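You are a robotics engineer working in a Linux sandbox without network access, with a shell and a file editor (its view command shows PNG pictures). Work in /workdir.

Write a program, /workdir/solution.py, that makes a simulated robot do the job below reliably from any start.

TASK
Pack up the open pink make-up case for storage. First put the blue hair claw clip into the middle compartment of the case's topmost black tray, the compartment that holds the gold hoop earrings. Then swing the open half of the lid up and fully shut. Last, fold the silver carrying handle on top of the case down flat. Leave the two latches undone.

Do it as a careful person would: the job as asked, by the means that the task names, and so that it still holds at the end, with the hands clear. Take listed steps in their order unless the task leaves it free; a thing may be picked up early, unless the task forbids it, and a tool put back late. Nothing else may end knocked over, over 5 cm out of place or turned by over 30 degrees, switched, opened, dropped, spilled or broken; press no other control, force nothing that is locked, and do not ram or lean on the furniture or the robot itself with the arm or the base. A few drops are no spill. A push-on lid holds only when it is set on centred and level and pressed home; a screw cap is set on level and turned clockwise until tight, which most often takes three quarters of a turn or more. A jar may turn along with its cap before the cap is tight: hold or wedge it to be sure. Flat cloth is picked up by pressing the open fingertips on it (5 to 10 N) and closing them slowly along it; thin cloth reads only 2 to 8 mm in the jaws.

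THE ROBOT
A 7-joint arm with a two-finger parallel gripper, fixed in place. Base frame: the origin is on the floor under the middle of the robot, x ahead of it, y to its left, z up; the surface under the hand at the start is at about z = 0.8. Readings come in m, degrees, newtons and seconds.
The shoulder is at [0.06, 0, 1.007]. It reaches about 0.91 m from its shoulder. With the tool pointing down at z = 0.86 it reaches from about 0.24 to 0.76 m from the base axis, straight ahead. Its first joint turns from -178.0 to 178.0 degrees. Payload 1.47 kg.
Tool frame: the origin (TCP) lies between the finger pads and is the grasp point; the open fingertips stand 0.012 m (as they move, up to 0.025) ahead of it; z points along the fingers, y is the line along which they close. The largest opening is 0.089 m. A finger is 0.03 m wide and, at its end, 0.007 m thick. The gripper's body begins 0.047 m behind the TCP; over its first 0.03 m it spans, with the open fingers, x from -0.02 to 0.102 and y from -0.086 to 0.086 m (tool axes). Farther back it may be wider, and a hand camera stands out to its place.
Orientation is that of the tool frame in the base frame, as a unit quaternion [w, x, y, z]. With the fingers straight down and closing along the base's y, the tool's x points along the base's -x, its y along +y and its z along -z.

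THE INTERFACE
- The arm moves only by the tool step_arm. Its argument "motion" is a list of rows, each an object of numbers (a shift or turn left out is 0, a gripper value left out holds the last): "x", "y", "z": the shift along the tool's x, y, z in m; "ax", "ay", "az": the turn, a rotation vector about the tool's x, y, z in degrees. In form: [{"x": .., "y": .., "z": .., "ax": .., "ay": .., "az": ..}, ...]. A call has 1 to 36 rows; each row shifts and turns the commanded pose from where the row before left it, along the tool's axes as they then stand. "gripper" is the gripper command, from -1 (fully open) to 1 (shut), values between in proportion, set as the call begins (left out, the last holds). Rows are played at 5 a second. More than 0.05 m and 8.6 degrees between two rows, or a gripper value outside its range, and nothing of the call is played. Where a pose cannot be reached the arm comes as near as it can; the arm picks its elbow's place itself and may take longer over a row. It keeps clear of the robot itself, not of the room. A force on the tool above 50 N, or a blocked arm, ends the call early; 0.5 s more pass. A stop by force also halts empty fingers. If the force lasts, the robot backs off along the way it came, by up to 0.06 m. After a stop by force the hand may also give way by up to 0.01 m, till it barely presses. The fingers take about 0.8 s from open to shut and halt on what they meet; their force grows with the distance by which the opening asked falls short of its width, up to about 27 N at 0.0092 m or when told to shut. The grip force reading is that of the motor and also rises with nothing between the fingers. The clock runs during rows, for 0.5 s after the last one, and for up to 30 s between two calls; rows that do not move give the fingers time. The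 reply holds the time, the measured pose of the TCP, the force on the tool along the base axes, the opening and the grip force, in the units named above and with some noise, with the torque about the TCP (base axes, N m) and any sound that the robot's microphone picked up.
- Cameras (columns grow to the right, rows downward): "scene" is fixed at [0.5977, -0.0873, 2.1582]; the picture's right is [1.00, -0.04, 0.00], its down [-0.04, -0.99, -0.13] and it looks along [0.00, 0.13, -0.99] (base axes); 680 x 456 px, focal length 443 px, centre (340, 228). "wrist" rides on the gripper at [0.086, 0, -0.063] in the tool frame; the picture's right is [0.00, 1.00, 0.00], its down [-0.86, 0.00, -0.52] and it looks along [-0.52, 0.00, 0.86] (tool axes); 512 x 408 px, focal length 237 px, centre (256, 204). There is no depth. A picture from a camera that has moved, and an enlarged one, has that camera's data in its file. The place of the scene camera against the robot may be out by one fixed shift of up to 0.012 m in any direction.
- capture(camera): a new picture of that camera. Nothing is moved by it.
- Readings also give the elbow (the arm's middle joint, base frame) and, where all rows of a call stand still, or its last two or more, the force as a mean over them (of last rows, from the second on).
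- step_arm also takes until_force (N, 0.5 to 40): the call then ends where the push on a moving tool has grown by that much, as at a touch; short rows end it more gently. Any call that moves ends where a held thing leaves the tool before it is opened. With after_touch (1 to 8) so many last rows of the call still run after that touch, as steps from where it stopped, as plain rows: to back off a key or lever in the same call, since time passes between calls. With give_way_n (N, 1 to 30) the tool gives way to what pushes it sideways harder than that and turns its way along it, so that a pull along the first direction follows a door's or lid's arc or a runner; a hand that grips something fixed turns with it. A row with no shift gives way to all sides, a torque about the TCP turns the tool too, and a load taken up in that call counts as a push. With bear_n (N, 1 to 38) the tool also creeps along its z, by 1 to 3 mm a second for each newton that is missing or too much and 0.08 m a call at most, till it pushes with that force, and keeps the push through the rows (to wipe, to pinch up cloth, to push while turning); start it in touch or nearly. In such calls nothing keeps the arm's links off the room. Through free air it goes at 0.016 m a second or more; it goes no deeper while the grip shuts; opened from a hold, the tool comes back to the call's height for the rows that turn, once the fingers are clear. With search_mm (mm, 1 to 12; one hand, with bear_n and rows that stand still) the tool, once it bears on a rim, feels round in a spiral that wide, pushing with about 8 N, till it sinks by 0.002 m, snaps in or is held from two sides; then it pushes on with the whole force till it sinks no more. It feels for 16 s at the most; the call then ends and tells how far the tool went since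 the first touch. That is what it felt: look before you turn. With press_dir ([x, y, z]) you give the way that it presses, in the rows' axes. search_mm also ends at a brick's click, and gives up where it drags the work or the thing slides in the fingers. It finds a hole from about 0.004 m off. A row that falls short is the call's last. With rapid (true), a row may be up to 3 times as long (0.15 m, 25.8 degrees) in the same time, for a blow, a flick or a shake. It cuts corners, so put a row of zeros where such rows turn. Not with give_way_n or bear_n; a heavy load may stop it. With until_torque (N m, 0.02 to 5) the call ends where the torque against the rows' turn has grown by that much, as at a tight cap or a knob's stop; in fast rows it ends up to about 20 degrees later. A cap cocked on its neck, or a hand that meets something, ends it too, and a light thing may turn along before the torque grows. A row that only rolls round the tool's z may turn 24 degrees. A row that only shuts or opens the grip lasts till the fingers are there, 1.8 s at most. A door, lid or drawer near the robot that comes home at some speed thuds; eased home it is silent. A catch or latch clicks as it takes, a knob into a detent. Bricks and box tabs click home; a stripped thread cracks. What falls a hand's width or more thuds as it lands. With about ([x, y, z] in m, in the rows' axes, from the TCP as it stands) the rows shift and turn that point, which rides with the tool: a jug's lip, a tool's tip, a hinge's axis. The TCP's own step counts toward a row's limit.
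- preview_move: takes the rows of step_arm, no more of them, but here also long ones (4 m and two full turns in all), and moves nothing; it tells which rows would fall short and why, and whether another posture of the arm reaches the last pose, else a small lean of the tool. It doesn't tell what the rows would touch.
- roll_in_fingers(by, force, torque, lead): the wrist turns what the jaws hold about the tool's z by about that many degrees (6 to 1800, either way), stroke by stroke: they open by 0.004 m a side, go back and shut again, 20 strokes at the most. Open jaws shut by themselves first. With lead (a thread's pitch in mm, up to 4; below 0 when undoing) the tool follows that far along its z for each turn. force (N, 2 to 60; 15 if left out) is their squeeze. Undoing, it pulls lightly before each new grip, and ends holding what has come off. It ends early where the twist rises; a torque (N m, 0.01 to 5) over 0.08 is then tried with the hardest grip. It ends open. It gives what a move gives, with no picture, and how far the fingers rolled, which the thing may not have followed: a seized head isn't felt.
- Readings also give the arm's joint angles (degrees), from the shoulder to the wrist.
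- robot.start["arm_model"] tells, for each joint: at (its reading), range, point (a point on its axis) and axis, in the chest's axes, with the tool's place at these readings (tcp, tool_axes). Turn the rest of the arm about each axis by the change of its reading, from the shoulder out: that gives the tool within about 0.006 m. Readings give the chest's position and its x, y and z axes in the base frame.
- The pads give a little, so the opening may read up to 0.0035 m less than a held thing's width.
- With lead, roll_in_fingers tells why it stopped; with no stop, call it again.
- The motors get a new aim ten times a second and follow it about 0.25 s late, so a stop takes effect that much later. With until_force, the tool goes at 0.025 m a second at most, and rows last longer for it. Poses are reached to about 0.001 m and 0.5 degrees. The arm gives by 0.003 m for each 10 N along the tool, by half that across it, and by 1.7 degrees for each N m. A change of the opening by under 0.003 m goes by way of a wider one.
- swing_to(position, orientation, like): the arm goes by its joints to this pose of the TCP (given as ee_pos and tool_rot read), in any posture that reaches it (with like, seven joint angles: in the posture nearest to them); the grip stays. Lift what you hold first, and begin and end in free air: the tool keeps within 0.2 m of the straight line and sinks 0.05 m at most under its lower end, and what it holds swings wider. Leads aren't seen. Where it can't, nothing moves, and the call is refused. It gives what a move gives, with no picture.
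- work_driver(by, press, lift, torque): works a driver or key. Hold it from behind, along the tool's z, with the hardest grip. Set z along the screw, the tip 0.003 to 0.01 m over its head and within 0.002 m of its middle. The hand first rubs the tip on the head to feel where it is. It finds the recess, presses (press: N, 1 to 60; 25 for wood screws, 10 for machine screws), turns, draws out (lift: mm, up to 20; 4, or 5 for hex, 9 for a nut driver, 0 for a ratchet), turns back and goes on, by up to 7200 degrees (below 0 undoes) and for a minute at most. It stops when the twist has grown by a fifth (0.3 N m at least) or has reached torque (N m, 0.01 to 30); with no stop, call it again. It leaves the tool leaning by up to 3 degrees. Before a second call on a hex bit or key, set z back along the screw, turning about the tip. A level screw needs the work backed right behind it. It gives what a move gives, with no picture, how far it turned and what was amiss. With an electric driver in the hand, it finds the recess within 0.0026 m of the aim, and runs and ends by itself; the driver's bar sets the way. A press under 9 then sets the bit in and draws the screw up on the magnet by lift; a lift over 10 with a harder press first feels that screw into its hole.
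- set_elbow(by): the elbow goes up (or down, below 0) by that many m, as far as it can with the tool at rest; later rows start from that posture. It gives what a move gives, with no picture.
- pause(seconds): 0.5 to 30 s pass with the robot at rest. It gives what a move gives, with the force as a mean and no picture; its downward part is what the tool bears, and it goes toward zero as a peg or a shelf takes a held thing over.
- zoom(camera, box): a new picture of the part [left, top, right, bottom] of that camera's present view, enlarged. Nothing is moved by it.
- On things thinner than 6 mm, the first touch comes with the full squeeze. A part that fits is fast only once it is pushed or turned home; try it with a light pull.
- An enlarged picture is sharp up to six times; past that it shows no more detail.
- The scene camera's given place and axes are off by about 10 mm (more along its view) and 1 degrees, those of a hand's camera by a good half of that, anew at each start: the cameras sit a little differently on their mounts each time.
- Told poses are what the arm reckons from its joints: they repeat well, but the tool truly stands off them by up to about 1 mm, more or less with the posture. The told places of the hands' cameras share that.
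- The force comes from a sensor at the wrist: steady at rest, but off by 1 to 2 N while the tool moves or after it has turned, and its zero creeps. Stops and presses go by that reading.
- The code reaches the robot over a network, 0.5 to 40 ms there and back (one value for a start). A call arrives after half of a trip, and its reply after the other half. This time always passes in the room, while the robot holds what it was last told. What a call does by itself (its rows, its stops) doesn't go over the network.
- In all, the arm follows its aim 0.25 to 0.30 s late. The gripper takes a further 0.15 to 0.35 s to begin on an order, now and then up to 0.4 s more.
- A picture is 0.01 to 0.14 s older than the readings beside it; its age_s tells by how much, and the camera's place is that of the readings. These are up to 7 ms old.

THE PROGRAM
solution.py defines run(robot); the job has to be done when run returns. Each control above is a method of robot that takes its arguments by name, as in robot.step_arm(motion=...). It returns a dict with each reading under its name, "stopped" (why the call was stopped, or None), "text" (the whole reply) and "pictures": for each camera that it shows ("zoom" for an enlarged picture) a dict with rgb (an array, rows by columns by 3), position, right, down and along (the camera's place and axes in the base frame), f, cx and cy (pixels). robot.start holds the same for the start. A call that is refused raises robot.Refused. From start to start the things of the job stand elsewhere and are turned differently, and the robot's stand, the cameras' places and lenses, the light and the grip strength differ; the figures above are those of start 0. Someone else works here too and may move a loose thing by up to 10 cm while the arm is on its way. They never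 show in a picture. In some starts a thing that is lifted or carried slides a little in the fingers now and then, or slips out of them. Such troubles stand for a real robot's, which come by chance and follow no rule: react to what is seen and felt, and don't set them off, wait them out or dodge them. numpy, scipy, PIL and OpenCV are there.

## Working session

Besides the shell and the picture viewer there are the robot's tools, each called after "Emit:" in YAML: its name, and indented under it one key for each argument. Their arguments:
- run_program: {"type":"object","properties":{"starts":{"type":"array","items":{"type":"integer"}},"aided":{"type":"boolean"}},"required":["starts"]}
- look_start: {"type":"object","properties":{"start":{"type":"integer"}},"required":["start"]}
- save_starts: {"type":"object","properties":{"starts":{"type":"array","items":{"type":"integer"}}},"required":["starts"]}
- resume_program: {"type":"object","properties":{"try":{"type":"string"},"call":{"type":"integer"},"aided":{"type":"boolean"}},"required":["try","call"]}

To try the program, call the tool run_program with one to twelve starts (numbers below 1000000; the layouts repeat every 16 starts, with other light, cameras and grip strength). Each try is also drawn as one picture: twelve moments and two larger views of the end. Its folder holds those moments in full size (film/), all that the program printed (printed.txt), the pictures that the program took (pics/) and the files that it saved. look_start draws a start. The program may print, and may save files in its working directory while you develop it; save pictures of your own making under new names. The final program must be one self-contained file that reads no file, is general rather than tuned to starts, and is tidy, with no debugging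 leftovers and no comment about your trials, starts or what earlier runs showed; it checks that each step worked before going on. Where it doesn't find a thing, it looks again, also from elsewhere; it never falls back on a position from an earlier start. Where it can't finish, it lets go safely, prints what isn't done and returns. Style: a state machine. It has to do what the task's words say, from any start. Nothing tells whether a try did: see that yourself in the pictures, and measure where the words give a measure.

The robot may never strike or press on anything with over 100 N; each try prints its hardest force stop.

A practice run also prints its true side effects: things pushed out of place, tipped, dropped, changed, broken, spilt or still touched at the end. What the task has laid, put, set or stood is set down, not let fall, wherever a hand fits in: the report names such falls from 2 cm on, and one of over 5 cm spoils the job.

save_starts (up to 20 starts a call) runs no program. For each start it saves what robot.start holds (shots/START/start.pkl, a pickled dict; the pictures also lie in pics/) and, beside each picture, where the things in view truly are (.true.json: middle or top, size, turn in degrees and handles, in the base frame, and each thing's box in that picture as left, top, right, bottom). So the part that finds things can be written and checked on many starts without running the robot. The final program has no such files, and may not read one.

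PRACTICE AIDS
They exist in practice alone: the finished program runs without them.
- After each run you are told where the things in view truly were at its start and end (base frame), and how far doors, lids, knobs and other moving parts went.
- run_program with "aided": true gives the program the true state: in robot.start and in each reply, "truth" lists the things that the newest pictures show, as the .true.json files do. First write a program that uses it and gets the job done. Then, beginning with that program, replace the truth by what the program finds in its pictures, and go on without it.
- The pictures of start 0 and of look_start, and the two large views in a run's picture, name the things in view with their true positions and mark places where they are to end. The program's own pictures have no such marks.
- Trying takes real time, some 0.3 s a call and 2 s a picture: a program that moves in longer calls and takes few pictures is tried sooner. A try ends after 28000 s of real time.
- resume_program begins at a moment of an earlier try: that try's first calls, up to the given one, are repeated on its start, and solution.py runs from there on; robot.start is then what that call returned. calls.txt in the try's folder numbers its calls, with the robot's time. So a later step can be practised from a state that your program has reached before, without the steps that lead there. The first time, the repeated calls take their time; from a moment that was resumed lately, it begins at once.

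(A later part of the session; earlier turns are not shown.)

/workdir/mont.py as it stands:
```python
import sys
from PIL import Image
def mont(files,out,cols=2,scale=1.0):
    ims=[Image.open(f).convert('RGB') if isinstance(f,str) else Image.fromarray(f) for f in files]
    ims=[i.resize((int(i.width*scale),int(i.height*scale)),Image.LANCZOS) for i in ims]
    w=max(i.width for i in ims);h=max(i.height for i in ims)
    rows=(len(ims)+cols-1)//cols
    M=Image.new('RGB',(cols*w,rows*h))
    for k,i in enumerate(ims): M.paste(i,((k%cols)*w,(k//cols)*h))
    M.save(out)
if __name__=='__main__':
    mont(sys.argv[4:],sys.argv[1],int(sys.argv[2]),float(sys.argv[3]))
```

Emit:
run_program:
  starts: [32,33,34,35,40,42,44,46]

```text
start 32: the program ran to its end; ended at 160 s after 75 calls; force stops 0; side effects: none; picture: runs/015_start32/film.png
truly, at the start (base frame, m): hair claw clip middle [0.459, 0.215, 0.816], turned -31.0 degrees; lift-out tray jewellery compartment top [0.722, 0.17, 1.121], turned 0.0 degrees; make-up case plain lid middle [0.722, -0.151, 0.992], turned to 92.0 degrees (shut 0.0, open 92.0); make-up case handle middle [0.722, 0.191, 1.324], turned to 0.0 degrees (shut 0.0, open 88.0); blotting sheet box middle [0.603, 0.136, 1.132], turned -1.0 degrees; make-up case left latch middle [0.582, 0.206, 1.288], turned to 120.0 degrees (shut 0.0, open 120.0); nail gem box middle [0.603, 0.204, 1.132], turned 1.0 degrees; eyeshadow palette lid middle [0.656, 0.108, 1.052], turned to -0.0 degrees (shut 0.0, open 120.0); eyeshadow palette middle [0.656, 0.108, 1.043], turned 1.0 degrees; hoop earring middle [0.727, 0.133, 1.123], turned 10.0 degrees; lift-out tray middle [0.722, 0.17, 1.144], turned 0.0 degrees; hoop earring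 middle [0.718, 0.201, 1.123], turned -90.0 degrees; earring card middle [0.722, 0.198, 1.121], turned 14.0 degrees; make-up case upper plain-side tray middle [0.722, 0.107, 1.045], slid to 0.0 (shut 0.0, open 0.115); make-up case handle lid middle [0.722, 0.268, 1.14], turned to -0.0 degrees (shut 0.0, open 92.0); make-up case upper handle-side tray middle [0.722, 0.232, 1.045], slid to 0.0 (shut 0.0, open 0.115)
truly, at the end (base frame, m): make-up case plain lid middle [0.722, 0.071, 1.139], turned to -0.0 degrees (shut 0.0, open 92.0); make-up case handle middle [0.722, 0.247, 1.27], turned to 88.0 degrees (shut 0.0, open 88.0); make-up case left latch middle [0.582, 0.206, 1.288], turned to 120.0 degrees (shut 0.0, open 120.0); lift-out tray middle [0.722, 0.17, 1.144], turned 0.0 degrees; make-up case handle lid middle [0.722, 0.268, 1.14], turned to -0.0 degrees (shut 0.0, open 92.0)
truly, parts that move: make-up case plain lid turns from 0 (shut) to 92 (open) degrees: 92 at the start, -0 to 92 on the way, -0 at the end; make-up case handle turns from 0 (shut) to 88 (open) degrees: 0 at the start, 0 to 88 on the way, 88 at the end; make-up case left latch turns from 0 (shut) to 120 (open) degrees: 120 at the start, 120 to 120 on the way, 120 at the end; eyeshadow palette lid turns from 0 (shut) to 120 (open) degrees: -0 at the start, -0 to -0 on the way, -0 at the end; make-up case upper plain-side tray slides from 0 (shut) to 115 (open) mm: 0 at the start, 0 to 0 on the way, 0 at the end; make-up case handle lid turns from 0 (shut) to 92 (open) degrees: -0 at the start, -0 to -0 on the way, -0 at the end; make-up case upper handle-side tray slides from 0 (shut) to 115 (open) mm: 0 at the start, 0 to 0 on the way, 0 at the end; hair claw jaw turns from 0 (shut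) to 50 (open) degrees: -0 at the start, -0 to -0 on the way, -0 at the end
STATE survey 0.0 [104.0, -37.0, -53.0, 83.0, -33.0, 118.0, -140.0]
survey [  2  62 112   0 107]
STATE measure 1.6 [91.0, -36.0, -27.0, 71.0, -24.0, 139.0, -130.0]
measure [0.7221, 0.1704, 0.801, 0.0417, 92.0496, -0.0036, -0.0012, 0.0021, -0.2824, -0.7837, -0.5183] [ 57 179 204   0 190]
STATE seek_clip 17.1 [25.0, -46.0, 1.0, 118.0, -19.0, 68.0, 117.0]
clip [-0.2594  0.0497  0.016 ] 327 1.34
STATE reach_clip 25.2 [52.0, -30.0, -11.0, 109.0, -15.0, 89.0, 41.0]
grasp 21 [ 13.  -8. 147.] 0.05
clip [-0.2608  0.0506  0.016 ] 327 1.45
STATE pick_clip 33.1 [75.0, -2.0, -39.0, 133.0, -22.0, 46.0, -96.0]
grip 0.024
STATE stow_clip 44.1 [77.0, -3.0, -41.0, 133.0, -22.0, 46.0, -96.0]
confirm [ 0.0016 -0.0013 -0.     -0.1819  0.    ] [ 0  0 17  0  0]
touch 0.0027 True [-0.1, 0.1, 0.5]
STATE seek_clip 71.9 [27.0, 27.0, -54.0, 62.0, 68.0, 85.0, 110.0]
clip [ 0.0104 -0.0077  0.337 ] 57 1.35
STATE check_lid 81.3 [57.0, -12.0, -50.0, 96.0, 9.0, 44.0, -24.0]
lid [7.21900e-01 1.70600e-01 8.01000e-01 7.06000e-02 9.16788e+01] [14 51 13  0 35]
STATE shut_lid 83.9 [22.0, -56.0, -4.0, 135.0, -26.0, 47.0, 26.0]
swept [-0.2, -0.5, 0.2]
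home [ 0.     -0.0014 -0.0008] True [0.1, -0.6, 0.2]
STATE check_lid 125.3 [20.0, -54.0, -22.0, 153.0, -5.0, 10.0, -14.0]
lid [0.7219 0.1703 0.801  0.1108 0.1435] [13 51 12 25 55]
STATE check_handle 127.1 [3.0, -57.0, 5.0, 136.0, -4.0, 43.0, 10.0]
handle 0
STATE fold_handle 130.9 [44.0, -15.0, -35.0, 92.0, 32.0, 46.0, -45.0]
swept (45, 70) [0.1, 0.0, 0.4]
home [-0.0008 -0.0003 -0.0022] True [-0.2, -0.4, 0.5]
STATE check_handle 154.0 [57.0, 20.0, -60.0, 55.0, 28.0, 67.0, -75.0]
handle 86.5
The case is packed.

start 33: the program ran to its end; ended at 144 s after 74 calls; force stops 0; side effects: none; picture: runs/015_start33/film.png
truly, at the start (base frame, m): hair claw clip middle [0.366, -0.072, 0.816], turned 128.0 degrees; lift-out tray jewellery compartment top [0.672, 0.17, 1.121], turned 0.0 degrees; make-up case plain lid middle [0.672, -0.151, 0.992], turned to 92.0 degrees (shut 0.0, open 92.0); make-up case handle middle [0.672, 0.191, 1.324], turned to 0.0 degrees (shut 0.0, open 88.0); blotting sheet box middle [0.553, 0.136, 1.132], turned -1.0 degrees; make-up case left latch middle [0.532, 0.206, 1.288], turned to 120.0 degrees (shut 0.0, open 120.0); nail gem box middle [0.553, 0.204, 1.132], turned 1.0 degrees; eyeshadow palette lid middle [0.606, 0.108, 1.052], turned to -0.0 degrees (shut 0.0, open 120.0); eyeshadow palette middle [0.606, 0.108, 1.043], turned 1.0 degrees; hoop earring middle [0.677, 0.133, 1.123], turned 10.0 degrees; lift-out tray middle [0.672, 0.17, 1.144], turned 0.0 degrees; hoop earring middle [0.668, 0.201, 1.123], turned -90.0 degrees; earring card middle [0.672, 0.198, 1.121], turned 14.0 degrees; make-up case upper plain-side tray middle [0.672, 0.107, 1.045], slid to 0.0 (shut 0.0, open 0.115); make-up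 case handle lid middle [0.672, 0.268, 1.14], turned to -0.0 degrees (shut 0.0, open 92.0); hair claw jaw middle [0.356, -0.08, 0.814], turned to -0.0 degrees (shut 0.0, open 50.0)
truly, at the end (base frame, m): make-up case plain lid middle [0.672, 0.071, 1.139], turned to -0.0 degrees (shut 0.0, open 92.0); make-up case handle middle [0.672, 0.247, 1.27], turned to 88.0 degrees (shut 0.0, open 88.0); make-up case left latch middle [0.532, 0.206, 1.288], turned to 120.0 degrees (shut 0.0, open 120.0); lift-out tray middle [0.672, 0.17, 1.144], turned 0.0 degrees; make-up case handle lid middle [0.672, 0.268, 1.14], turned to -0.0 degrees (shut 0.0, open 92.0)
truly, parts that move: make-up case plain lid turns from 0 (shut) to 92 (open) degrees: 92 at the start, -0 to 92 on the way, -0 at the end; make-up case handle turns from 0 (shut) to 88 (open) degrees: 0 at the start, 0 to 88 on the way, 88 at the end; make-up case left latch turns from 0 (shut) to 120 (open) degrees: 120 at the start, 120 to 120 on the way, 120 at the end; eyeshadow palette lid turns from 0 (shut) to 120 (open) degrees: -0 at the start, -0 to -0 on the way, -0 at the end; make-up case upper plain-side tray slides from 0 (shut) to 115 (open) mm: 0 at the start, 0 to 0 on the way, 0 at the end; make-up case handle lid turns from 0 (shut) to 92 (open) degrees: -0 at the start, -0 to -0 on the way, -0 at the end; hair claw jaw turns from 0 (shut) to 50 (open) degrees: -0 at the start, -0 to -0 on the way, -0 at the end; make-up case upper handle-side tray slides from 0 (shut) to 115 (open) mm: 0 at the start, 0 to 0 on the way, 0 at the end
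STATE survey 0.0 [78.0, -44.0, -31.0, 98.0, -25.0, 119.0, -138.0]
survey [  3  66 111   0 107]
STATE measure 1.2 [78.0, -34.0, -26.0, 72.0, -21.0, 137.0, -140.0]
measure [0.6717, 0.172, 0.8014, 0.09, 92.4048, -0.0019, 0.0034, 0.0088, -0.0222, -0.4537, 0.1004] [ 56 189 203   0 204]
STATE seek_clip 17.0 [-2.0, -58.0, 12.0, 121.0, 4.0, 72.0, 99.0]
clip [-0.3121 -0.2472  0.016 ] 132 1.85
STATE reach_clip 25.2 [26.0, -37.0, 8.0, 114.0, -3.0, 90.0, 33.0]
grasp 4 [ -0.  -0. -48.] 0.05
clip [-0.3102 -0.2484  0.016 ] 129 1.5
STATE pick_clip 30.5 [5.0, -30.0, -18.0, 155.0, -11.0, 54.0, 44.0]
grip 0.0241
STATE stow_clip 41.8 [4.0, -29.0, -17.0, 154.0, -10.0, 54.0, 43.0]
confirm [ 0.0008 -0.0025 -0.     -0.2509  0.    ] [ 0  0 16  0  0]
touch 0.0037 True [0.1, 0.4, 0.2]
STATE seek_clip 62.0 [10.0, 8.0, -19.0, 79.0, 47.0, 72.0, 112.0]
clip [0.0185 0.001  0.337 ] 45 1.27
STATE check_lid 71.3 [18.0, -17.0, -14.0, 105.0, 18.0, 46.0, -29.0]
lid [ 0.6709  0.1706  0.8014 -0.11   91.3263] [ 9 48 18  0 44]
STATE shut_lid 73.7 [0.0, -67.0, 8.0, 139.0, 1.0, 50.0, 6.0]
swept [0.6, 0.3, -0.2]
home [ 0.     -0.0011 -0.0009] True [-0.3, -0.9, -0.4]
STATE check_lid 109.2 [12.0, -66.0, -16.0, 158.0, 2.0, 18.0, -18.0]
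lid [0.671  0.1714 0.8014 0.1496 0.1545] [10 48 14 22 53]
STATE check_handle 110.9 [-1.0, -67.0, 8.0, 138.0, 3.0, 50.0, 6.0]
handle 0
STATE fold_handle 114.7 [37.0, -24.0, -25.0, 101.0, 27.0, 45.0, -41.0]
swept (45, 70) [0.4, -0.6, 0.3]
home [ 0.     -0.0007 -0.0021] True [0.4, -0.6, 0.7]
STATE check_handle 138.1 [54.0, 1.0, -35.0, 72.0, 0.0, 60.0, -63.0]
handle 86.75
The case is packed.

start 34: the program ran to its end; ended at 157 s after 74 calls; force stops 0; side effects: none; picture: runs/015_start34/film.png
truly, at the start (base frame, m): hair claw clip middle [0.435, 0.097, 0.816], turned -124.0 degrees; lift-out tray jewellery compartment top [0.631, -0.32, 1.121], turned -45.0 degrees; make-up case plain lid middle [0.404, -0.547, 0.992], turned to 92.0 degrees (shut 0.0, open 92.0); make-up case handle middle [0.646, -0.305, 1.324], turned to 0.0 degrees (shut 0.0, open 88.0); make-up case left latch middle [0.557, -0.195, 1.288], turned to 120.0 degrees (shut 0.0, open 120.0); nail gem box middle [0.571, -0.211, 1.132], turned -44.0 degrees; blotting sheet box middle [0.523, -0.26, 1.132], turned -46.0 degrees; eyeshadow palette lid middle [0.54, -0.317, 1.052], turned to -0.0 degrees (shut 0.0, open 120.0); eyeshadow palette middle [0.54, -0.317, 1.043], turned -44.0 degrees; hair claw jaw middle [0.445, 0.09, 0.814], turned to -0.0 degrees (shut 0.0, open 50.0); hoop earring middle [0.65, -0.295, 1.123], turned -135.0 degrees; lift-out tray middle [0.631, -0.32, 1.144], turned -45.0 degrees
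truly, at the end (base frame, m): make-up case plain lid middle [0.561, -0.39, 1.139], turned to -0.0 degrees (shut 0.0, open 92.0); make-up case handle middle [0.686, -0.265, 1.27], turned to 88.0 degrees (shut 0.0, open 88.0); make-up case left latch middle [0.557, -0.195, 1.288], turned to 120.0 degrees (shut 0.0, open 120.0); lift-out tray middle [0.631, -0.32, 1.144], turned -45.0 degrees; make-up case handle lid middle [0.7, -0.25, 1.14], turned to -0.0 degrees (shut 0.0, open 92.0)
truly, parts that move: make-up case plain lid turns from 0 (shut) to 92 (open) degrees: 92 at the start, -0 to 92 on the way, -0 at the end; make-up case handle turns from 0 (shut) to 88 (open) degrees: 0 at the start, 0 to 88 on the way, 88 at the end; make-up case left latch turns from 0 (shut) to 120 (open) degrees: 120 at the start, 120 to 120 on the way, 120 at the end; eyeshadow palette lid turns from 0 (shut) to 120 (open) degrees: -0 at the start, -0 to -0 on the way, -0 at the end; hair claw jaw turns from 0 (shut) to 50 (open) degrees: -0 at the start, -0 to -0 on the way, -0 at the end; make-up case handle lid turns from 0 (shut) to 92 (open) degrees: -0 at the start, -0 to -0 on the way, -0 at the end; make-up case upper plain-side tray slides from 0 (shut) to 115 (open) mm: 0 at the start, 0 to 0 on the way, 0 at the end; make-up case upper handle-side tray slides from 0 (shut) to 115 (open) mm: 0 at the start, 0 to 0 on the way, 0 at the end
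STATE survey 0.0 [77.0, -47.0, -32.0, 98.0, -27.0, 121.0, -141.0]
survey [  0  56 112   0  48]
STATE measure 1.3 [76.0, -35.0, -26.0, 72.0, -22.0, 138.0, -142.0]
measure [0.632, -0.3202, 0.7993, -44.8673, 92.226, -0.0047, 0.0023, -0.0132, 0.292, 0.3735, -0.4239] [ 60 181 204   0 144]
STATE seek_clip 18.5 [1.0, -52.0, -3.0, 121.0, -33.0, 76.0, 131.0]
clip [-0.4277  0.1549  0.016 ] 99 1.42
STATE reach_clip 26.9 [20.0, -35.0, -15.0, 111.0, -20.0, 93.0, 49.0]
grasp 5 [ -0.  -0. -81.] 0.05
clip [-0.4275  0.1549  0.016 ] 102 1.5
STATE pick_clip 33.0 [9.0, -9.0, 5.0, 139.0, 1.0, 50.0, 139.0]
grip 0.024
STATE stow_clip 44.0 [9.0, -9.0, 5.0, 139.0, 1.0, 50.0, 139.0]
confirm [-0.0016 -0.0009 -0.     -0.1886  0.    ] [ 0  0 22  0  0]
touch 0.0018 True [-0.8, 0.0, 0.6]
STATE seek_clip 63.3 [-8.0, 18.0, -56.0, 73.0, 60.0, 79.0, 109.0]
clip [ 0.0182 -0.0045  0.3415] 51 1.4
STATE check_lid 73.1 [-2.0, -17.0, -35.0, 102.0, 8.0, 44.0, -23.0]
lid [  0.6317  -0.3201   0.7993 -45.0041  91.7557] [17 52 19  0 41]
STATE shut_lid 75.6 [-30.0, -62.0, 2.0, 138.0, -18.0, 48.0, 21.0]
swept [0.2, 0.2, -0.2]
home [-0.0002 -0.0009 -0.0012] True [-0.5, -1.1, 0.6]
STATE check_lid 117.5 [-34.0, -60.0, -13.0, 156.0, 12.0, 14.0, -24.0]
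lid [  0.6318  -0.3203   0.7993 -44.8577   0.2202] [18 52 14 28 51]
STATE check_handle 120.1 [-29.0, -62.0, 1.0, 138.0, -18.0, 49.0, 22.0]
handle 0
STATE fold_handle 123.9 [19.0, -28.0, -42.0, 99.0, 8.0, 41.0, -29.0]
swept (45, 70) [-0.3, 0.8, -0.1]
home [-0.0004  0.0002 -0.0014] True [-0.3, 0.0, 0.4]
STATE check_handle 150.4 [27.0, 11.0, -64.0, 65.0, 16.0, 62.0, -70.0]
handle 85.5
The case is packed.

start 35: the program ran to its end; ended at 150 s after 74 calls; force stops 0; side effects: none; picture: runs/015_start35/film.png
truly, at the start (base frame, m): hair claw clip middle [0.373, 0.45, 0.816], turned 140.0 degrees; lift-out tray jewellery compartment top [0.672, 0.22, 1.121], turned 0.0 degrees; make-up case plain lid middle [0.672, -0.101, 0.992], turned to 92.0 degrees (shut 0.0, open 92.0); make-up case handle middle [0.672, 0.241, 1.324], turned to 0.0 degrees (shut 0.0, open 88.0); blotting sheet box middle [0.553, 0.186, 1.132], turned -1.0 degrees; make-up case left latch middle [0.532, 0.256, 1.288], turned to 120.0 degrees (shut 0.0, open 120.0); nail gem box middle [0.553, 0.254, 1.132], turned 1.0 degrees; eyeshadow palette lid middle [0.606, 0.158, 1.052], turned to -0.0 degrees (shut 0.0, open 120.0); eyeshadow palette middle [0.606, 0.158, 1.043], turned 1.0 degrees; hoop earring middle [0.677, 0.183, 1.123], turned 10.0 degrees; lift-out tray middle [0.672, 0.22, 1.144], turned 0.0 degrees; hoop earring middle [0.668, 0.251, 1.123], turned -90.0 degrees; make-up case upper plain-side tray middle [0.672, 0.157, 1.045], slid to 0.0 (shut 0.0, open 0.115); earring card middle [0.672, 0.248, 1.121], turned 14.0 degrees; make-up case handle lid middle [0.672, 0.318, 1.14], turned to -0.0 degrees (shut 0.0, open 92.0); make-up case lower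 plain-side tray middle [0.672, 0.157, 0.981], slid to 0.0 (shut 0.0, open 0.115)
truly, at the end (base frame, m): make-up case plain lid middle [0.672, 0.121, 1.139], turned to -0.0 degrees (shut 0.0, open 92.0); make-up case handle middle [0.672, 0.297, 1.27], turned to 88.0 degrees (shut 0.0, open 88.0); make-up case left latch middle [0.532, 0.256, 1.288], turned to 120.0 degrees (shut 0.0, open 120.0); lift-out tray middle [0.672, 0.22, 1.144], turned 0.0 degrees; make-up case handle lid middle [0.672, 0.318, 1.14], turned to -0.0 degrees (shut 0.0, open 92.0)
truly, parts that move: make-up case plain lid turns from 0 (shut) to 92 (open) degrees: 92 at the start, -0 to 92 on the way, -0 at the end; make-up case handle turns from 0 (shut) to 88 (open) degrees: 0 at the start, 0 to 88 on the way, 88 at the end; make-up case left latch turns from 0 (shut) to 120 (open) degrees: 120 at the start, 120 to 120 on the way, 120 at the end; eyeshadow palette lid turns from 0 (shut) to 120 (open) degrees: -0 at the start, -0 to -0 on the way, -0 at the end; make-up case upper plain-side tray slides from 0 (shut) to 115 (open) mm: 0 at the start, 0 to 0 on the way, 0 at the end; make-up case handle lid turns from 0 (shut) to 92 (open) degrees: -0 at the start, -0 to -0 on the way, -0 at the end; make-up case lower plain-side tray slides from 0 (shut) to 115 (open) mm: 0 at the start, 0 to 0 on the way, 0 at the end; make-up case upper handle-side tray slides from 0 (shut) to 115 (open) mm: 0 at the start, 0 to 0 on the way, 0 at the end
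STATE survey 0.0 [72.0, -39.0, -27.0, 99.0, -18.0, 115.0, -138.0]
survey [  7  67 112   0 105]
STATE measure 1.2 [71.0, -30.0, -24.0, 73.0, -16.0, 134.0, -141.0]
measure [0.6721, 0.2204, 0.8002, 0.047, 92.0376, 0.0053, 0.0035, -0.0017, 0.2132, -0.1087, 0.2445] [ 66 185 207   0 204]
STATE seek_clip 16.9 [-6.0, -57.0, 19.0, 120.0, 8.0, 71.0, 102.0]
clip [-0.3019  0.2238  0.016 ] 141 1.59
STATE reach_clip 25.3 [48.0, -30.0, -0.0, 109.0, -11.0, 91.0, 47.0]
grasp 1 [ -0.  -0. -39.] 0.05
clip [-0.3013  0.2229  0.016 ] 321 1.42
STATE pick_clip 30.6 [47.0, 18.0, 9.0, 106.0, -4.0, 56.0, 97.0]
grip 0.024
STATE stow_clip 41.4 [50.0, 17.0, 7.0, 106.0, -2.0, 56.0, 96.0]
confirm [ 0.0009 -0.0023  0.     -0.277   0.    ] [ 0  0 17  0  0]
touch 0.0016 True [-0.1, 0.3, 0.5]
STATE seek_clip 61.7 [43.0, 9.0, -50.0, 81.0, 51.0, 70.0, 113.0]
clip [ 0.0167 -0.0048  0.337 ] 45 1.26
STATE check_lid 71.2 [44.0, -19.0, -29.0, 106.0, 1.0, 42.0, -13.0]
lid [ 0.6719  0.2195  0.8002 -0.1482 91.2725] [13 46 19  0 51]
STATE shut_lid 73.5 [18.0, -62.0, 7.0, 137.0, -18.0, 52.0, 29.0]
swept [-0.2, -0.3, -0.2]
home [ 0.0002 -0.0007 -0.0014] True [0.0, -0.6, 0.1]
STATE check_lid 115.0 [13.0, -64.0, -9.0, 159.0, -1.0, 15.0, -8.0]
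lid [0.672  0.2201 0.8002 0.0988 0.2225] [12 48 12 26 48]
STATE check_handle 116.8 [1.0, -65.0, 14.0, 137.0, 1.0, 50.0, 14.0]
handle 0
STATE fold_handle 120.5 [36.0, -22.0, -20.0, 101.0, 25.0, 42.0, -36.0]
swept (45, 70) [-0.2, 0.2, 0.4]
home [-0.0003 -0.0006 -0.003 ] True [-0.3, -0.3, 0.9]
STATE check_handle 144.1 [55.0, 6.0, -33.0, 67.0, -1.0, 60.0, -59.0]
handle 87.25
The case is packed.

start 40: the program ran to its end; ended at 163 s after 75 calls; force stops 0; side effects: none; picture: runs/015_start40/film.png
truly, at the start (base frame, m): hair claw clip middle [0.266, -0.064, 0.816], turned -174.0 degrees; lift-out tray jewellery compartment top [0.595, -0.355, 1.121], turned -45.0 degrees; make-up case plain lid middle [0.368, -0.582, 0.992], turned to 92.0 degrees (shut 0.0, open 92.0); make-up case handle middle [0.61, -0.34, 1.324], turned to 0.0 degrees (shut 0.0, open 88.0); make-up case left latch middle [0.522, -0.231, 1.288], turned to 120.0 degrees (shut 0.0, open 120.0); nail gem box middle [0.535, -0.247, 1.132], turned -44.0 degrees; blotting sheet box middle [0.487, -0.295, 1.132], turned -46.0 degrees; eyeshadow palette lid middle [0.505, -0.352, 1.052], turned to -0.0 degrees (shut 0.0, open 120.0); eyeshadow palette middle [0.505, -0.352, 1.043], turned -44.0 degrees; hair claw jaw middle [0.267, -0.076, 0.814], turned to -0.0 degrees (shut 0.0, open 50.0); hoop earring middle [0.614, -0.33, 1.123], turned -135.0 degrees; lift-out tray middle [0.595, -0.355, 1.144], turned -45.0 degrees; make-up case handle lid middle [0.665, -0.285, 1.14], turned to -0.0 degrees (shut 0.0, open 92.0); earring card middle [0.615, -0.335, 1.121], turned -31.0 degrees; mascara middle [0.485, -0.372, 0.984], turned 131.0 degrees; hoop earring middle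 [0.573, -0.385, 1.123], turned -35.0 degrees
truly, at the end (base frame, m): make-up case plain lid middle [0.525, -0.425, 1.139], turned to -0.0 degrees (shut 0.0, open 92.0); make-up case handle middle [0.65, -0.3, 1.27], turned to 88.0 degrees (shut 0.0, open 88.0); make-up case left latch middle [0.522, -0.231, 1.288], turned to 120.0 degrees (shut 0.0, open 120.0); lift-out tray middle [0.595, -0.355, 1.144], turned -45.0 degrees; make-up case handle lid middle [0.665, -0.285, 1.14], turned to -0.0 degrees (shut 0.0, open 92.0)
truly, parts that move: make-up case plain lid turns from 0 (shut) to 92 (open) degrees: 92 at the start, -0 to 92 on the way, -0 at the end; make-up case handle turns from 0 (shut) to 88 (open) degrees: 0 at the start, 0 to 88 on the way, 88 at the end; make-up case left latch turns from 0 (shut) to 120 (open) degrees: 120 at the start, 120 to 120 on the way, 120 at the end; eyeshadow palette lid turns from 0 (shut) to 120 (open) degrees: -0 at the start, -0 to -0 on the way, -0 at the end; hair claw jaw turns from 0 (shut) to 50 (open) degrees: -0 at the start, -0 to -0 on the way, -0 at the end; make-up case handle lid turns from 0 (shut) to 92 (open) degrees: -0 at the start, -0 to -0 on the way, -0 at the end; make-up case upper plain-side tray slides from 0 (shut) to 115 (open) mm: 0 at the start, 0 to 0 on the way, 0 at the end; make-up case upper handle-side tray slides from 0 (shut) to 115 (open) mm: 0 at the start, 0 to 0 on the way, 0 at the end
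STATE survey 0.0 [-35.0, -32.0, 15.0, 100.0, 8.0, 111.0, 161.0]
survey [  6  71 112   0  34]
STATE measure 1.3 [-35.0, -26.0, 13.0, 74.0, 8.0, 131.0, 162.0]
measure [0.5954, -0.3544, 0.7999, -44.9157, 91.9908, 0.0042, -0.0015, 0.0025, 0.6587, -0.3096, -0.2778] [ 68 184 205   0 119]
STATE seek_clip 21.9 [-8.0, -55.0, -6.0, 120.0, -28.0, 74.0, 120.0]
clip [-0.4347 -0.0306  0.016 ] 231 1.3
STATE reach_clip 30.4 [12.0, -40.0, -14.0, 115.0, -19.0, 94.0, 42.0]
grasp 24 [ -9. -12.  51.] 0.05
clip [-0.4331 -0.03    0.016 ] 231 1.12
STATE pick_clip 36.5 [24.0, -38.0, -34.0, 155.0, -23.0, 76.0, 2.0]
grip 0.0241
STATE stow_clip 47.5 [24.0, -38.0, -35.0, 154.0, -23.0, 76.0, 2.0]
confirm [-0.0009 -0.0014  0.     -0.1236  0.    ] [ 0  0 16  0  0]
touch 0.0034 True [-0.3, 0.0, 0.2]
STATE seek_clip 71.0 [-11.0, 23.0, -66.0, 69.0, 69.0, 89.0, 104.0]
clip [ 0.0176 -0.001   0.337 ] 54 1.14
STATE check_lid 81.4 [-10.0, -16.0, -33.0, 102.0, 15.0, 47.0, -32.0]
lid [  0.595   -0.3548   0.7999 -45.0569  91.477 ] [13 48 14  0 39]
STATE shut_lid 84.2 [-32.0, -64.0, -4.0, 139.0, -15.0, 48.0, 13.0]
swept [0.0, 0.1, 0.1]
home [-0.0004 -0.0006 -0.0012] True [-0.6, -0.2, 0.1]
STATE check_lid 123.8 [-27.0, -63.0, -27.0, 154.0, -7.0, 17.0, -18.0]
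lid [  0.5958  -0.3545   0.7999 -44.7426   0.1847] [14 48 10 26 51]
STATE check_handle 126.1 [-32.0, -64.0, -5.0, 138.0, -15.0, 49.0, 13.0]
handle 0
STATE fold_handle 129.9 [18.0, -31.0, -46.0, 98.0, 8.0, 45.0, -33.0]
swept (45, 70) [0.2, 0.3, -0.2]
home [-0.0001  0.0003 -0.0017] True [0.0, 0.2, 0.6]
STATE check_handle 156.4 [43.0, 10.0, -86.0, 70.0, 22.0, 62.0, -77.0]
handle 86.25
The case is packed.

start 42: the program ran to its end; ended at 147 s after 74 calls; force stops 0; side effects: none; picture: runs/015_start42/film.png
truly, at the start (base frame, m): hair claw clip middle [0.487, -0.072, 0.816], turned -58.0 degrees; lift-out tray jewellery compartment top [0.595, -0.426, 1.121], turned -45.0 degrees; make-up case plain lid middle [0.368, -0.653, 0.992], turned to 92.0 degrees (shut 0.0, open 92.0); make-up case handle middle [0.61, -0.411, 1.324], turned to 0.0 degrees (shut 0.0, open 88.0); make-up case left latch middle [0.522, -0.301, 1.288], turned to 120.0 degrees (shut 0.0, open 120.0)
truly, at the end (base frame, m): make-up case plain lid middle [0.525, -0.496, 1.139], turned to -0.0 degrees (shut 0.0, open 92.0); make-up case handle middle [0.65, -0.371, 1.27], turned to 88.0 degrees (shut 0.0, open 88.0); make-up case left latch middle [0.522, -0.301, 1.288], turned to 120.0 degrees (shut 0.0, open 120.0); lift-out tray middle [0.595, -0.426, 1.144], turned -45.0 degrees; make-up case handle lid middle [0.665, -0.356, 1.14], turned to -0.0 degrees (shut 0.0, open 92.0)
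truly, parts that move: make-up case plain lid turns from 0 (shut) to 92 (open) degrees: 92 at the start, -0 to 92 on the way, -0 at the end; make-up case handle turns from 0 (shut) to 88 (open) degrees: 0 at the start, 0 to 88 on the way, 88 at the end; make-up case left latch turns from 0 (shut) to 120 (open) degrees: 120 at the start, 120 to 120 on the way, 120 at the end; eyeshadow palette lid turns from 0 (shut) to 120 (open) degrees: -0 at the start, -0 to -0 on the way, -0 at the end; make-up case handle lid turns from 0 (shut) to 92 (open) degrees: -0 at the start, -0 to -0 on the way, -0 at the end; make-up case upper plain-side tray slides from 0 (shut) to 115 (open) mm: 0 at the start, 0 to 0 on the way, 0 at the end; make-up case upper handle-side tray slides from 0 (shut) to 115 (open) mm: 0 at the start, 0 to 0 on the way, 0 at the end; make-up case lower plain-side tray slides from 0 (shut) to 115 (open) mm: 0 at the start, 0 to 0 on the way, 0 at the end
STATE survey 0.0 [53.0, -34.0, -18.0, 100.0, -10.0, 112.0, -146.0]
survey [  5  68 104   0   5]
STATE measure 1.3 [53.0, -27.0, -18.0, 74.0, -10.0, 132.0, -150.0]
measure [0.5954, -0.4273, 0.7995, -45.0887, 92.0897, 0.001, -0.0015, -0.0051, 0.4218, -0.3352, 0.4124] [ 66 183 200   0  90]
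STATE seek_clip 18.5 [-28.0, -48.0, -7.0, 120.0, -14.0, 63.0, 100.0]
clip [-0.3257  0.1786  0.016 ] 168 1.52
STATE reach_clip 26.9 [-16.0, -34.0, -8.0, 113.0, -10.0, 87.0, 22.0]
grasp 2 [ -0.  -0. -12.] 0.05
clip [-0.3236  0.1774  0.016 ] 348 1.43
STATE pick_clip 32.1 [-11.0, -2.0, 2.0, 131.0, 0.0, 51.0, 48.0]
grip 0.024
STATE stow_clip 43.1 [-10.0, -2.0, 2.0, 130.0, -0.0, 51.0, 48.0]
confirm [-0.0013 -0.0027 -0.     -0.3492  0.    ] [ 0  0 17  0  0]
touch 0.0054 True [-0.1, 0.0, 0.6]
STATE seek_clip 63.8 [-45.0, 34.0, -34.0, 44.0, 66.0, 91.0, 109.0]
clip [ 0.0206 -0.0006  0.337 ] 231 1.05
STATE check_lid 73.2 [-28.0, -1.0, -28.0, 88.0, 33.0, 55.0, -47.0]
lid [  0.596   -0.4276   0.7995 -45.0159  92.3348] [12 50 18  0 30]
STATE shut_lid 75.6 [-47.0, -54.0, -4.0, 136.0, 3.0, 40.0, -8.0]
swept [0.1, -0.1, 0.0]
home [-0.     -0.0015 -0.0012] True [-0.7, -1.0, 0.3]
STATE check_lid 110.9 [-24.0, -49.0, -32.0, 145.0, 17.0, 14.0, -43.0]
lid [  0.5965  -0.4273   0.7995 -44.9609   0.4468] [13 50 13 28 52]
STATE check_handle 112.7 [-52.0, -53.0, -2.0, 136.0, 9.0, 40.0, -12.0]
handle 0
STATE fold_handle 116.6 [-14.0, -7.0, -40.0, 83.0, 48.0, 61.0, -59.0]
swept (45, 70) [0.3, 0.2, -0.1]
home [-0.0003 -0.0006 -0.0001] True [0.0, 0.0, 0.6]
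STATE check_handle 140.8 [-3.0, 18.0, -53.0, 55.0, 32.0, 68.0, -84.0]
handle 86.75
The case is packed.

start 44: the program ran to its end; ended at 195 s after 93 calls; force stops 0; side effects: none; picture: runs/015_start44/film.png
truly, at the start (base frame, m): hair claw clip middle [0.305, -0.029, 0.816], turned -39.0 degrees; lift-out tray jewellery compartment top [0.631, -0.32, 1.121], turned -45.0 degrees; make-up case plain lid middle [0.404, -0.547, 0.992], turned to 92.0 degrees (shut 0.0, open 92.0); make-up case handle middle [0.646, -0.305, 1.324], turned to 0.0 degrees (shut 0.0, open 88.0); make-up case left latch middle [0.557, -0.195, 1.288], turned to 120.0 degrees (shut 0.0, open 120.0); nail gem box middle [0.571, -0.211, 1.132], turned -44.0 degrees; blotting sheet box middle [0.523, -0.26, 1.132], turned -46.0 degrees; eyeshadow palette lid middle [0.54, -0.317, 1.052], turned to -0.0 degrees (shut 0.0, open 120.0); hair claw jaw middle [0.314, -0.019, 0.814], turned to -0.0 degrees (shut 0.0, open 50.0); eyeshadow palette middle [0.54, -0.317, 1.043], turned -44.0 degrees; hoop earring middle [0.65, -0.295, 1.123], turned -135.0 degrees; lift-out tray middle [0.631, -0.32, 1.144], turned -45.0 degrees; mascara middle [0.52, -0.336, 0.984], turned 131.0 degrees; earring card middle [0.651, -0.3, 1.121], turned -31.0 degrees
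truly, at the end (base frame, m): make-up case plain lid middle [0.561, -0.39, 1.139], turned to -0.0 degrees (shut 0.0, open 92.0); make-up case handle middle [0.686, -0.265, 1.27], turned to 88.0 degrees (shut 0.0, open 88.0); make-up case left latch middle [0.557, -0.195, 1.288], turned to 120.0 degrees (shut 0.0, open 120.0); lift-out tray middle [0.631, -0.32, 1.144], turned -45.0 degrees; make-up case handle lid middle [0.7, -0.25, 1.14], turned to -0.0 degrees (shut 0.0, open 92.0)
truly, parts that move: make-up case plain lid turns from 0 (shut) to 92 (open) degrees: 92 at the start, -0 to 92 on the way, -0 at the end; make-up case handle turns from 0 (shut) to 88 (open) degrees: 0 at the start, 0 to 88 on the way, 88 at the end; make-up case left latch turns from 0 (shut) to 120 (open) degrees: 120 at the start, 120 to 120 on the way, 120 at the end; eyeshadow palette lid turns from 0 (shut) to 120 (open) degrees: -0 at the start, -0 to -0 on the way, -0 at the end; hair claw jaw turns from 0 (shut) to 50 (open) degrees: -0 at the start, -0 to -0 on the way, -0 at the end; make-up case handle lid turns from 0 (shut) to 92 (open) degrees: -0 at the start, -0 to -0 on the way, -0 at the end; make-up case upper plain-side tray slides from 0 (shut) to 115 (open) mm: 0 at the start, 0 to 0 on the way, 0 at the end; make-up case upper handle-side tray slides from 0 (shut) to 115 (open) mm: 0 at the start, 0 to 0 on the way, 0 at the end
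STATE survey 0.0 [90.0, -54.0, -32.0, 96.0, -33.0, 128.0, -133.0]
survey [ 12  73 112   0  46]
STATE measure 1.3 [89.0, -39.0, -27.0, 71.0, -27.0, 142.0, -135.0]
measure [0.6316, -0.3206, 0.7997, -45.0041, 92.0334, 0.0023, 0.0015, -0.0035, -0.0281, 0.1323, 0.7877] [ 68 188 205   0 139]
STATE seek_clip 18.5 [21.0, -53.0, -10.0, 118.0, -45.0, 86.0, 139.0]
clip [-0.4362 -0.0187  0.016 ] 6 1.32
STATE reach_clip 27.4 [4.0, -33.0, -6.0, 112.0, -13.0, 90.0, 42.0]
grasp 12 [  -0.    0. -174.] 0.05
clip [-0.4387 -0.019   0.016 ] 6 1.3
STATE pick_clip 37.0 [46.0, -60.0, -49.0, 160.0, -42.0, 74.0, -111.0]
grip 0.024
STATE stow_clip 48.1 [46.0, -60.0, -48.0, 160.0, -42.0, 75.0, -110.0]
stow_clip: stopped in row 28: the held thing left the tool; the commanded pose is now the measured one
STATE seek_clip 56.3 [6.0, -25.0, -25.0, 153.0, -13.0, 51.0, 15.0]
clip [-0.2687 -0.1215  0.013 ] 225 1.52
STATE reach_clip 62.2 [0.0, -33.0, -3.0, 112.0, -12.0, 90.0, 41.0]
grasp 8 [  -0.    0. -135.] 0.057
clip [-0.268  -0.1213  0.013 ] 225 1.5
STATE pick_clip 70.9 [-38.0, -13.0, 2.0, 143.0, 0.0, 50.0, 144.0]
grip 0.0312
STATE stow_clip 81.7 [-37.0, -13.0, 2.0, 143.0, 0.0, 50.0, 144.0]
confirm [-0.0008 -0.0011  0.     -0.1226  0.    ] [ 0  0 20  0  0]
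touch 0.0038 True [0.3, 0.0, 0.4]
STATE seek_clip 100.1 [-28.0, 13.0, -28.0, 74.0, 51.0, 74.0, 112.0]
clip [ 0.0126 -0.0102  0.337 ] 81 1.68
STATE check_lid 109.5 [-18.0, -14.0, -22.0, 102.0, 15.0, 45.0, -27.0]
lid [  0.6307  -0.3209   0.7997 -45.1528  91.4527] [13 48 17  0 44]
STATE shut_lid 112.3 [-29.0, -62.0, 1.0, 138.0, -18.0, 49.0, 22.0]
swept [0.0, 0.1, 0.0]
home [ 0.0004 -0.0007 -0.0014] True [-0.5, -0.6, 0.0]
STATE check_lid 154.2 [-34.0, -60.0, -13.0, 156.0, 10.0, 14.0, -23.0]
lid [  0.632   -0.3203   0.7997 -44.9409   0.1964] [14 48 13 26 50]
STATE check_handle 156.7 [-28.0, -62.0, 1.0, 138.0, -20.0, 49.0, 24.0]
handle 0
STATE fold_handle 160.6 [20.0, -28.0, -43.0, 99.0, 7.0, 41.0, -28.0]
swept (45, 70) [-0.3, 0.0, -0.3]
home [-0.0002 -0.0001 -0.001 ] True [-0.4, -0.1, 0.7]
STATE check_handle 187.8 [29.0, 10.0, -65.0, 66.0, 15.0, 61.0, -70.0]
handle 86.5
The case is packed.

start 46: the program ran to its end; ended at 153 s after 74 calls; force stops 0; side effects: none; picture: runs/015_start46/film.png
truly, at the start (base frame, m): hair claw clip middle [0.315, 0.056, 0.816], turned -15.0 degrees; lift-out tray jewellery compartment top [0.622, 0.17, 1.121], turned 0.0 degrees; make-up case plain lid middle [0.622, -0.151, 0.992], turned to 92.0 degrees (shut 0.0, open 92.0); make-up case handle middle [0.622, 0.191, 1.324], turned to 0.0 degrees (shut 0.0, open 88.0); blotting sheet box middle [0.503, 0.136, 1.132], turned -1.0 degrees; make-up case left latch middle [0.482, 0.206, 1.288], turned to 120.0 degrees (shut 0.0, open 120.0); nail gem box middle [0.503, 0.204, 1.132], turned 1.0 degrees; eyeshadow palette lid middle [0.556, 0.108, 1.052], turned to -0.0 degrees (shut 0.0, open 120.0); eyeshadow palette middle [0.556, 0.108, 1.043],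 turned 1.0 degrees; hoop earring middle [0.627, 0.133, 1.123], turned 10.0 degrees; lift-out tray middle [0.622, 0.17, 1.144], turned 0.0 degrees; earring card middle [0.622, 0.198, 1.121], turned 14.0 degrees; make-up case upper plain-side tray middle [0.622, 0.107, 1.045], slid to 0.0 (shut 0.0, open 0.115); make-up case handle lid middle [0.622, 0.268, 1.14], turned to -0.0 degrees (shut 0.0, open 92.0); blusher compact lid middle [0.688, 0.108, 1.052], turned to -0.0 degrees (shut 0.0, open 120.0); make-up case lower plain-side tray middle [0.622, 0.107, 0.981], slid to 0.0 (shut 0.0, open 0.115)
truly, at the end (base frame, m): lift-out tray jewellery compartment top [0.622, 0.17, 1.121], turned 0.0 degrees; make-up case plain lid middle [0.622, 0.071, 1.139], turned to -0.0 degrees (shut 0.0, open 92.0); make-up case handle middle [0.622, 0.247, 1.27], turned to 88.0 degrees (shut 0.0, open 88.0); make-up case left latch middle [0.482, 0.206, 1.288], turned to 120.0 degrees (shut 0.0, open 120.0); lift-out tray middle [0.622, 0.17, 1.144], turned 0.0 degrees; make-up case handle lid middle [0.622, 0.268, 1.14], turned to -0.0 degrees (shut 0.0, open 92.0)
truly, parts that move: make-up case plain lid turns from 0 (shut) to 92 (open) degrees: 92 at the start, -0 to 92 on the way, -0 at the end; make-up case handle turns from 0 (shut) to 88 (open) degrees: 0 at the start, 0 to 88 on the way, 88 at the end; make-up case left latch turns from 0 (shut) to 120 (open) degrees: 120 at the start, 120 to 120 on the way, 120 at the end; eyeshadow palette lid turns from 0 (shut) to 120 (open) degrees: -0 at the start, -0 to -0 on the way, -0 at the end; make-up case upper plain-side tray slides from 0 (shut) to 115 (open) mm: 0 at the start, 0 to 0 on the way, 0 at the end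; make-up case handle lid turns from 0 (shut) to 92 (open) degrees: -0 at the start, -0 to -0 on the way, -0 at the end; blusher compact lid turns from 0 (shut) to 120 (open) degrees: -0 at the start, -0 to -0 on the way, -0 at the end; make-up case lower plain-side tray slides from 0 (shut) to 115 (open) mm: 0 at the start, 0 to 0 on the way, 0 at the end
STATE survey 0.0 [104.0, -37.0, -53.0, 83.0, -33.0, 118.0, -140.0]
survey [14 73 63  0 83]
STATE measure 1.7 [91.0, -36.0, -27.0, 71.0, -24.0, 139.0, -130.0]
measure [0.6216, 0.1696, 0.7994, 0.0062, 91.89, -0.0027, -0.003, -0.0085, -0.3139, 0.5265, -0.2028] [ 64 186 154   0 167]
STATE seek_clip 17.6 [11.0, -62.0, 10.0, 123.0, -5.0, 75.0, 109.0]
clip [-0.3059 -0.1092  0.016 ] 165 1.5
STATE reach_clip 25.9 [42.0, -43.0, 3.0, 117.0, -8.0, 95.0, 43.0]
grasp 10 [ -0.  -0. -15.] 0.05
clip [-0.3045 -0.1079  0.016 ] 348 1.77
STATE pick_clip 31.7 [33.0, -42.0, -19.0, 163.0, -15.0, 59.0, 41.0]
grip 0.0241
STATE stow_clip 42.6 [33.0, -42.0, -19.0, 162.0, -15.0, 59.0, 42.0]
confirm [ 0.0007 -0.0002  0.      0.0268  0.    ] [ 0  0 18  0  0]
touch 0.0009 True [0.2, 0.2, 0.4]
STATE seek_clip 64.1 [31.0, -4.0, -36.0, 92.0, 42.0, 68.0, 113.0]
clip [ 0.0173 -0.0036  0.337 ] 240 1.64
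STATE check_lid 73.7 [35.0, -30.0, -24.0, 114.0, 2.0, 45.0, -18.0]
lid [ 0.6215  0.1684  0.7994 -0.2677 90.9988] [10 50 16  0 44]
STATE shut_lid 76.1 [10.0, -75.0, 5.0, 140.0, -9.0, 58.0, 15.0]
swept [0.0, -0.1, -0.1]
home [ 0.0003  0.0005 -0.0002] True [0.0, -0.4, 0.1]
STATE check_lid 117.2 [10.0, -79.0, -15.0, 161.0, -1.0, 28.0, -15.0]
lid [ 0.6217  0.1691  0.7994 -0.0357  0.0784] [14 51 13 27 55]
STATE check_handle 119.0 [0.0, -76.0, 8.0, 140.0, 2.0, 58.0, 6.0]
handle 0
STATE fold_handle 122.8 [37.0, -34.0, -22.0, 109.0, 19.0, 44.0, -34.0]
swept (45, 70) [-0.3, 0.6, 0.4]
home [-0.0003 -0.0004 -0.0032] True [-0.6, -0.2, 0.9]
STATE check_handle 146.3 [50.0, -10.0, -24.0, 83.0, -10.0, 59.0, -56.0]
handle 85.5
The case is packed.
```

View /workdir/runs/015_start44/film.png

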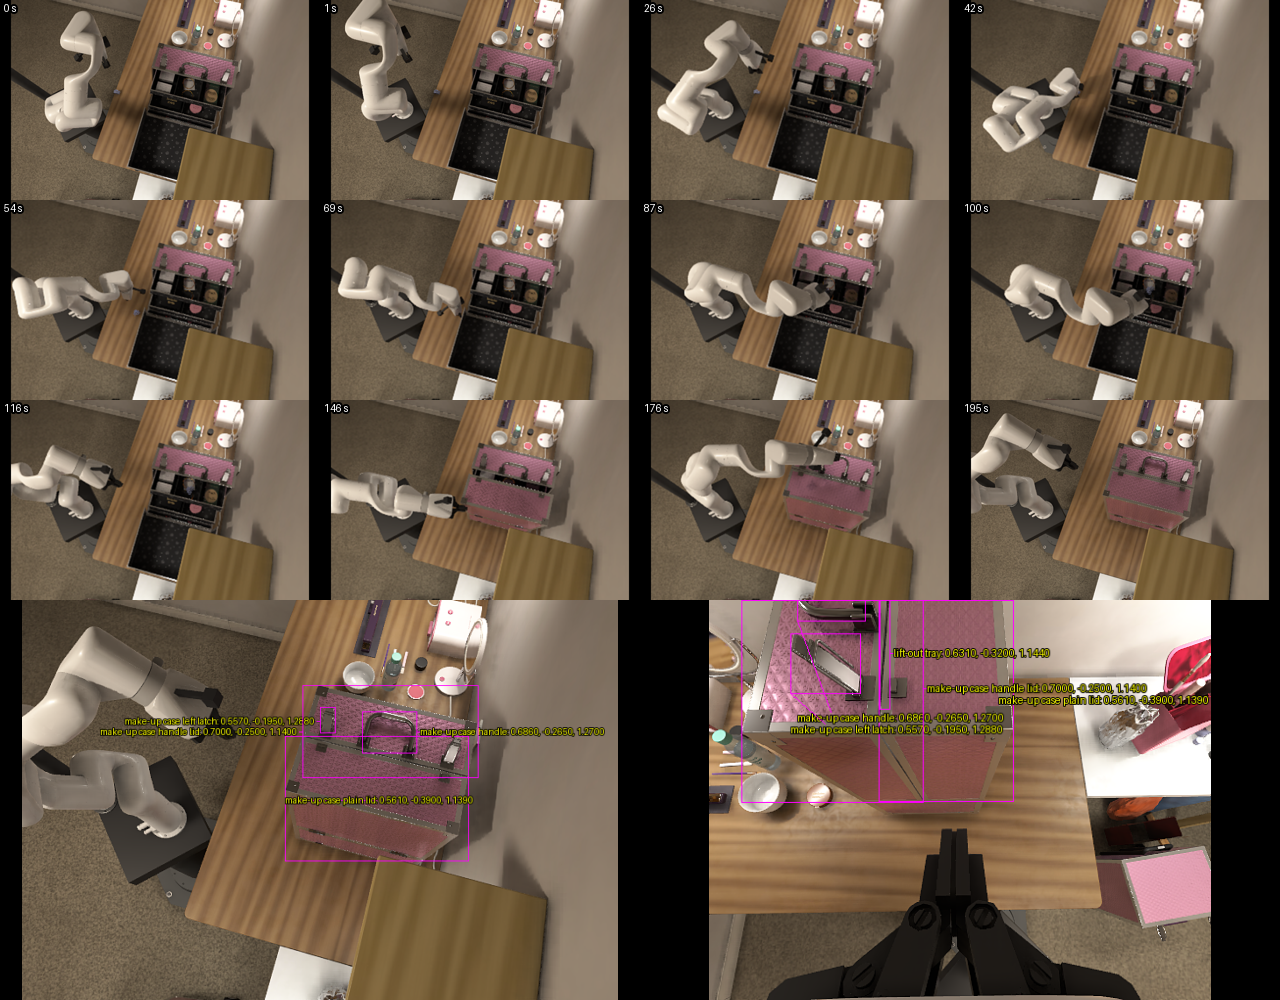

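```bash
cd /workdir; for d in runs/015_*; do ls $d/pics/*zoom.png | tail -3 | head -1; done > /tmp/l.txt; cat /tmp/l.txt; python3 mont.py /tmp/m.png 4 0.7 $(cat /tmp/l.txt)
```

```text
runs/015_start32/pics/055_zoom.png
runs/015_start33/pics/053_zoom.png
runs/015_start34/pics/053_zoom.png
runs/015_start35/pics/053_zoom.png
runs/015_start40/pics/056_zoom.png
runs/015_start42/pics/053_zoom.png
runs/015_start44/pics/077_zoom.png
runs/015_start46/pics/053_zoom.png
```

View /tmp/m.png

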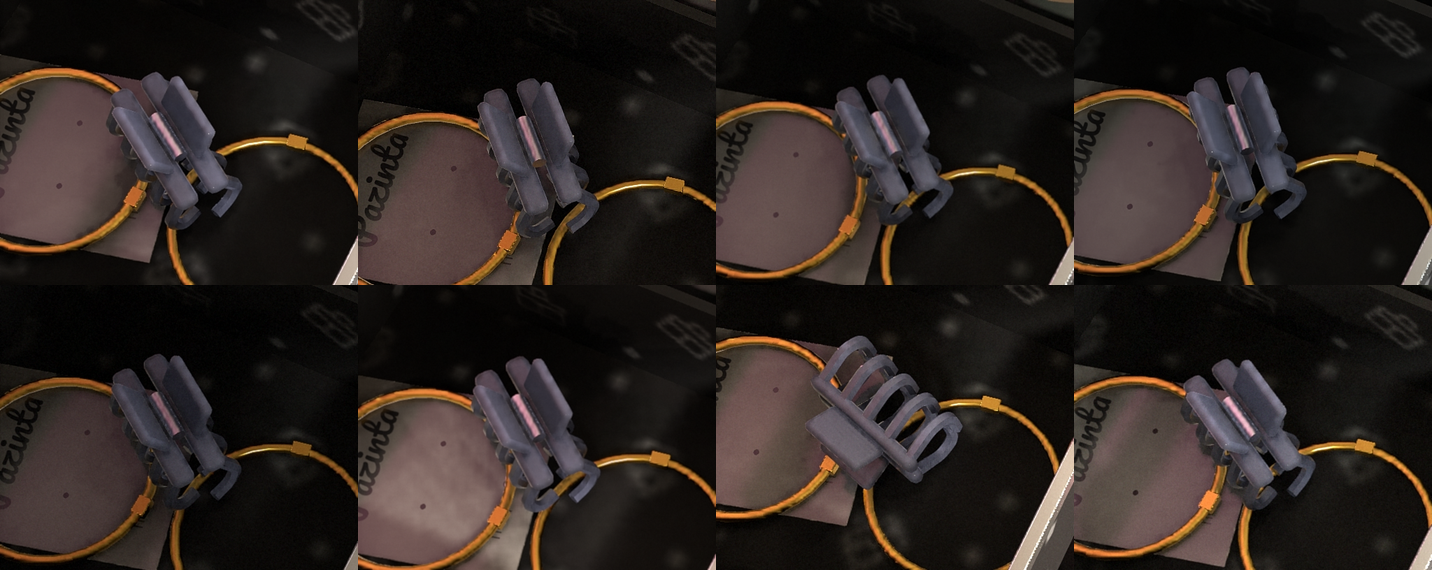

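```bash
cd /workdir && grep -h "PREVIEW" runs/*/printed.txt runs/*/log.txt | head -3; grep -rn "would fall short" --include=*.txt runs | head -3 | cut -c1-400; awk 'length>100{print FILENAME": "FNR": "length}' job.py; python3 -m pyflakes job.py 2>&1 | head; python3 - <<'E'
import re
s=open('job.py').read()
for n in set(re.findall(r'^\s*def (\w+)',s,re.M))|set(re.findall(r'\b[A-Z][A-Z_]+\b',s)):
    if len(re.findall(r'\b'+n+r'\b',s))<2: print('unused',n)
E
```

```text
runs/002_start0/printed.txt:53:{'stopped': None, 'text': 'would fall short: row 2 (row 2: the arm is stretched; short by 0.151 m and 0.0 degrees; no clear posture reaches the last pose from here)', 'would fall short': 'row 2 (row 2: the arm is stretched; short by 0.151 m and 0.0 degrees; no clear posture reaches the last pose from here)', 'truth': [{'name': 'hair claw clip', 'centre': [0.459, 0.21
job.py: 443: 101
job.py: 590: 101
job.py: 591: 102
job.py: 634: 113
job.py: 694: 101
job.py: 723: 105
job.py: 749: 102
job.py: 769: 102
job.py: 808: 111
job.py: 836: 111
python3.13: No module named pyflakes
unused STATE
unused PREVIEW
unused CC_STAT_AREA
unused TCP
unused MORPH_CLOSE
```

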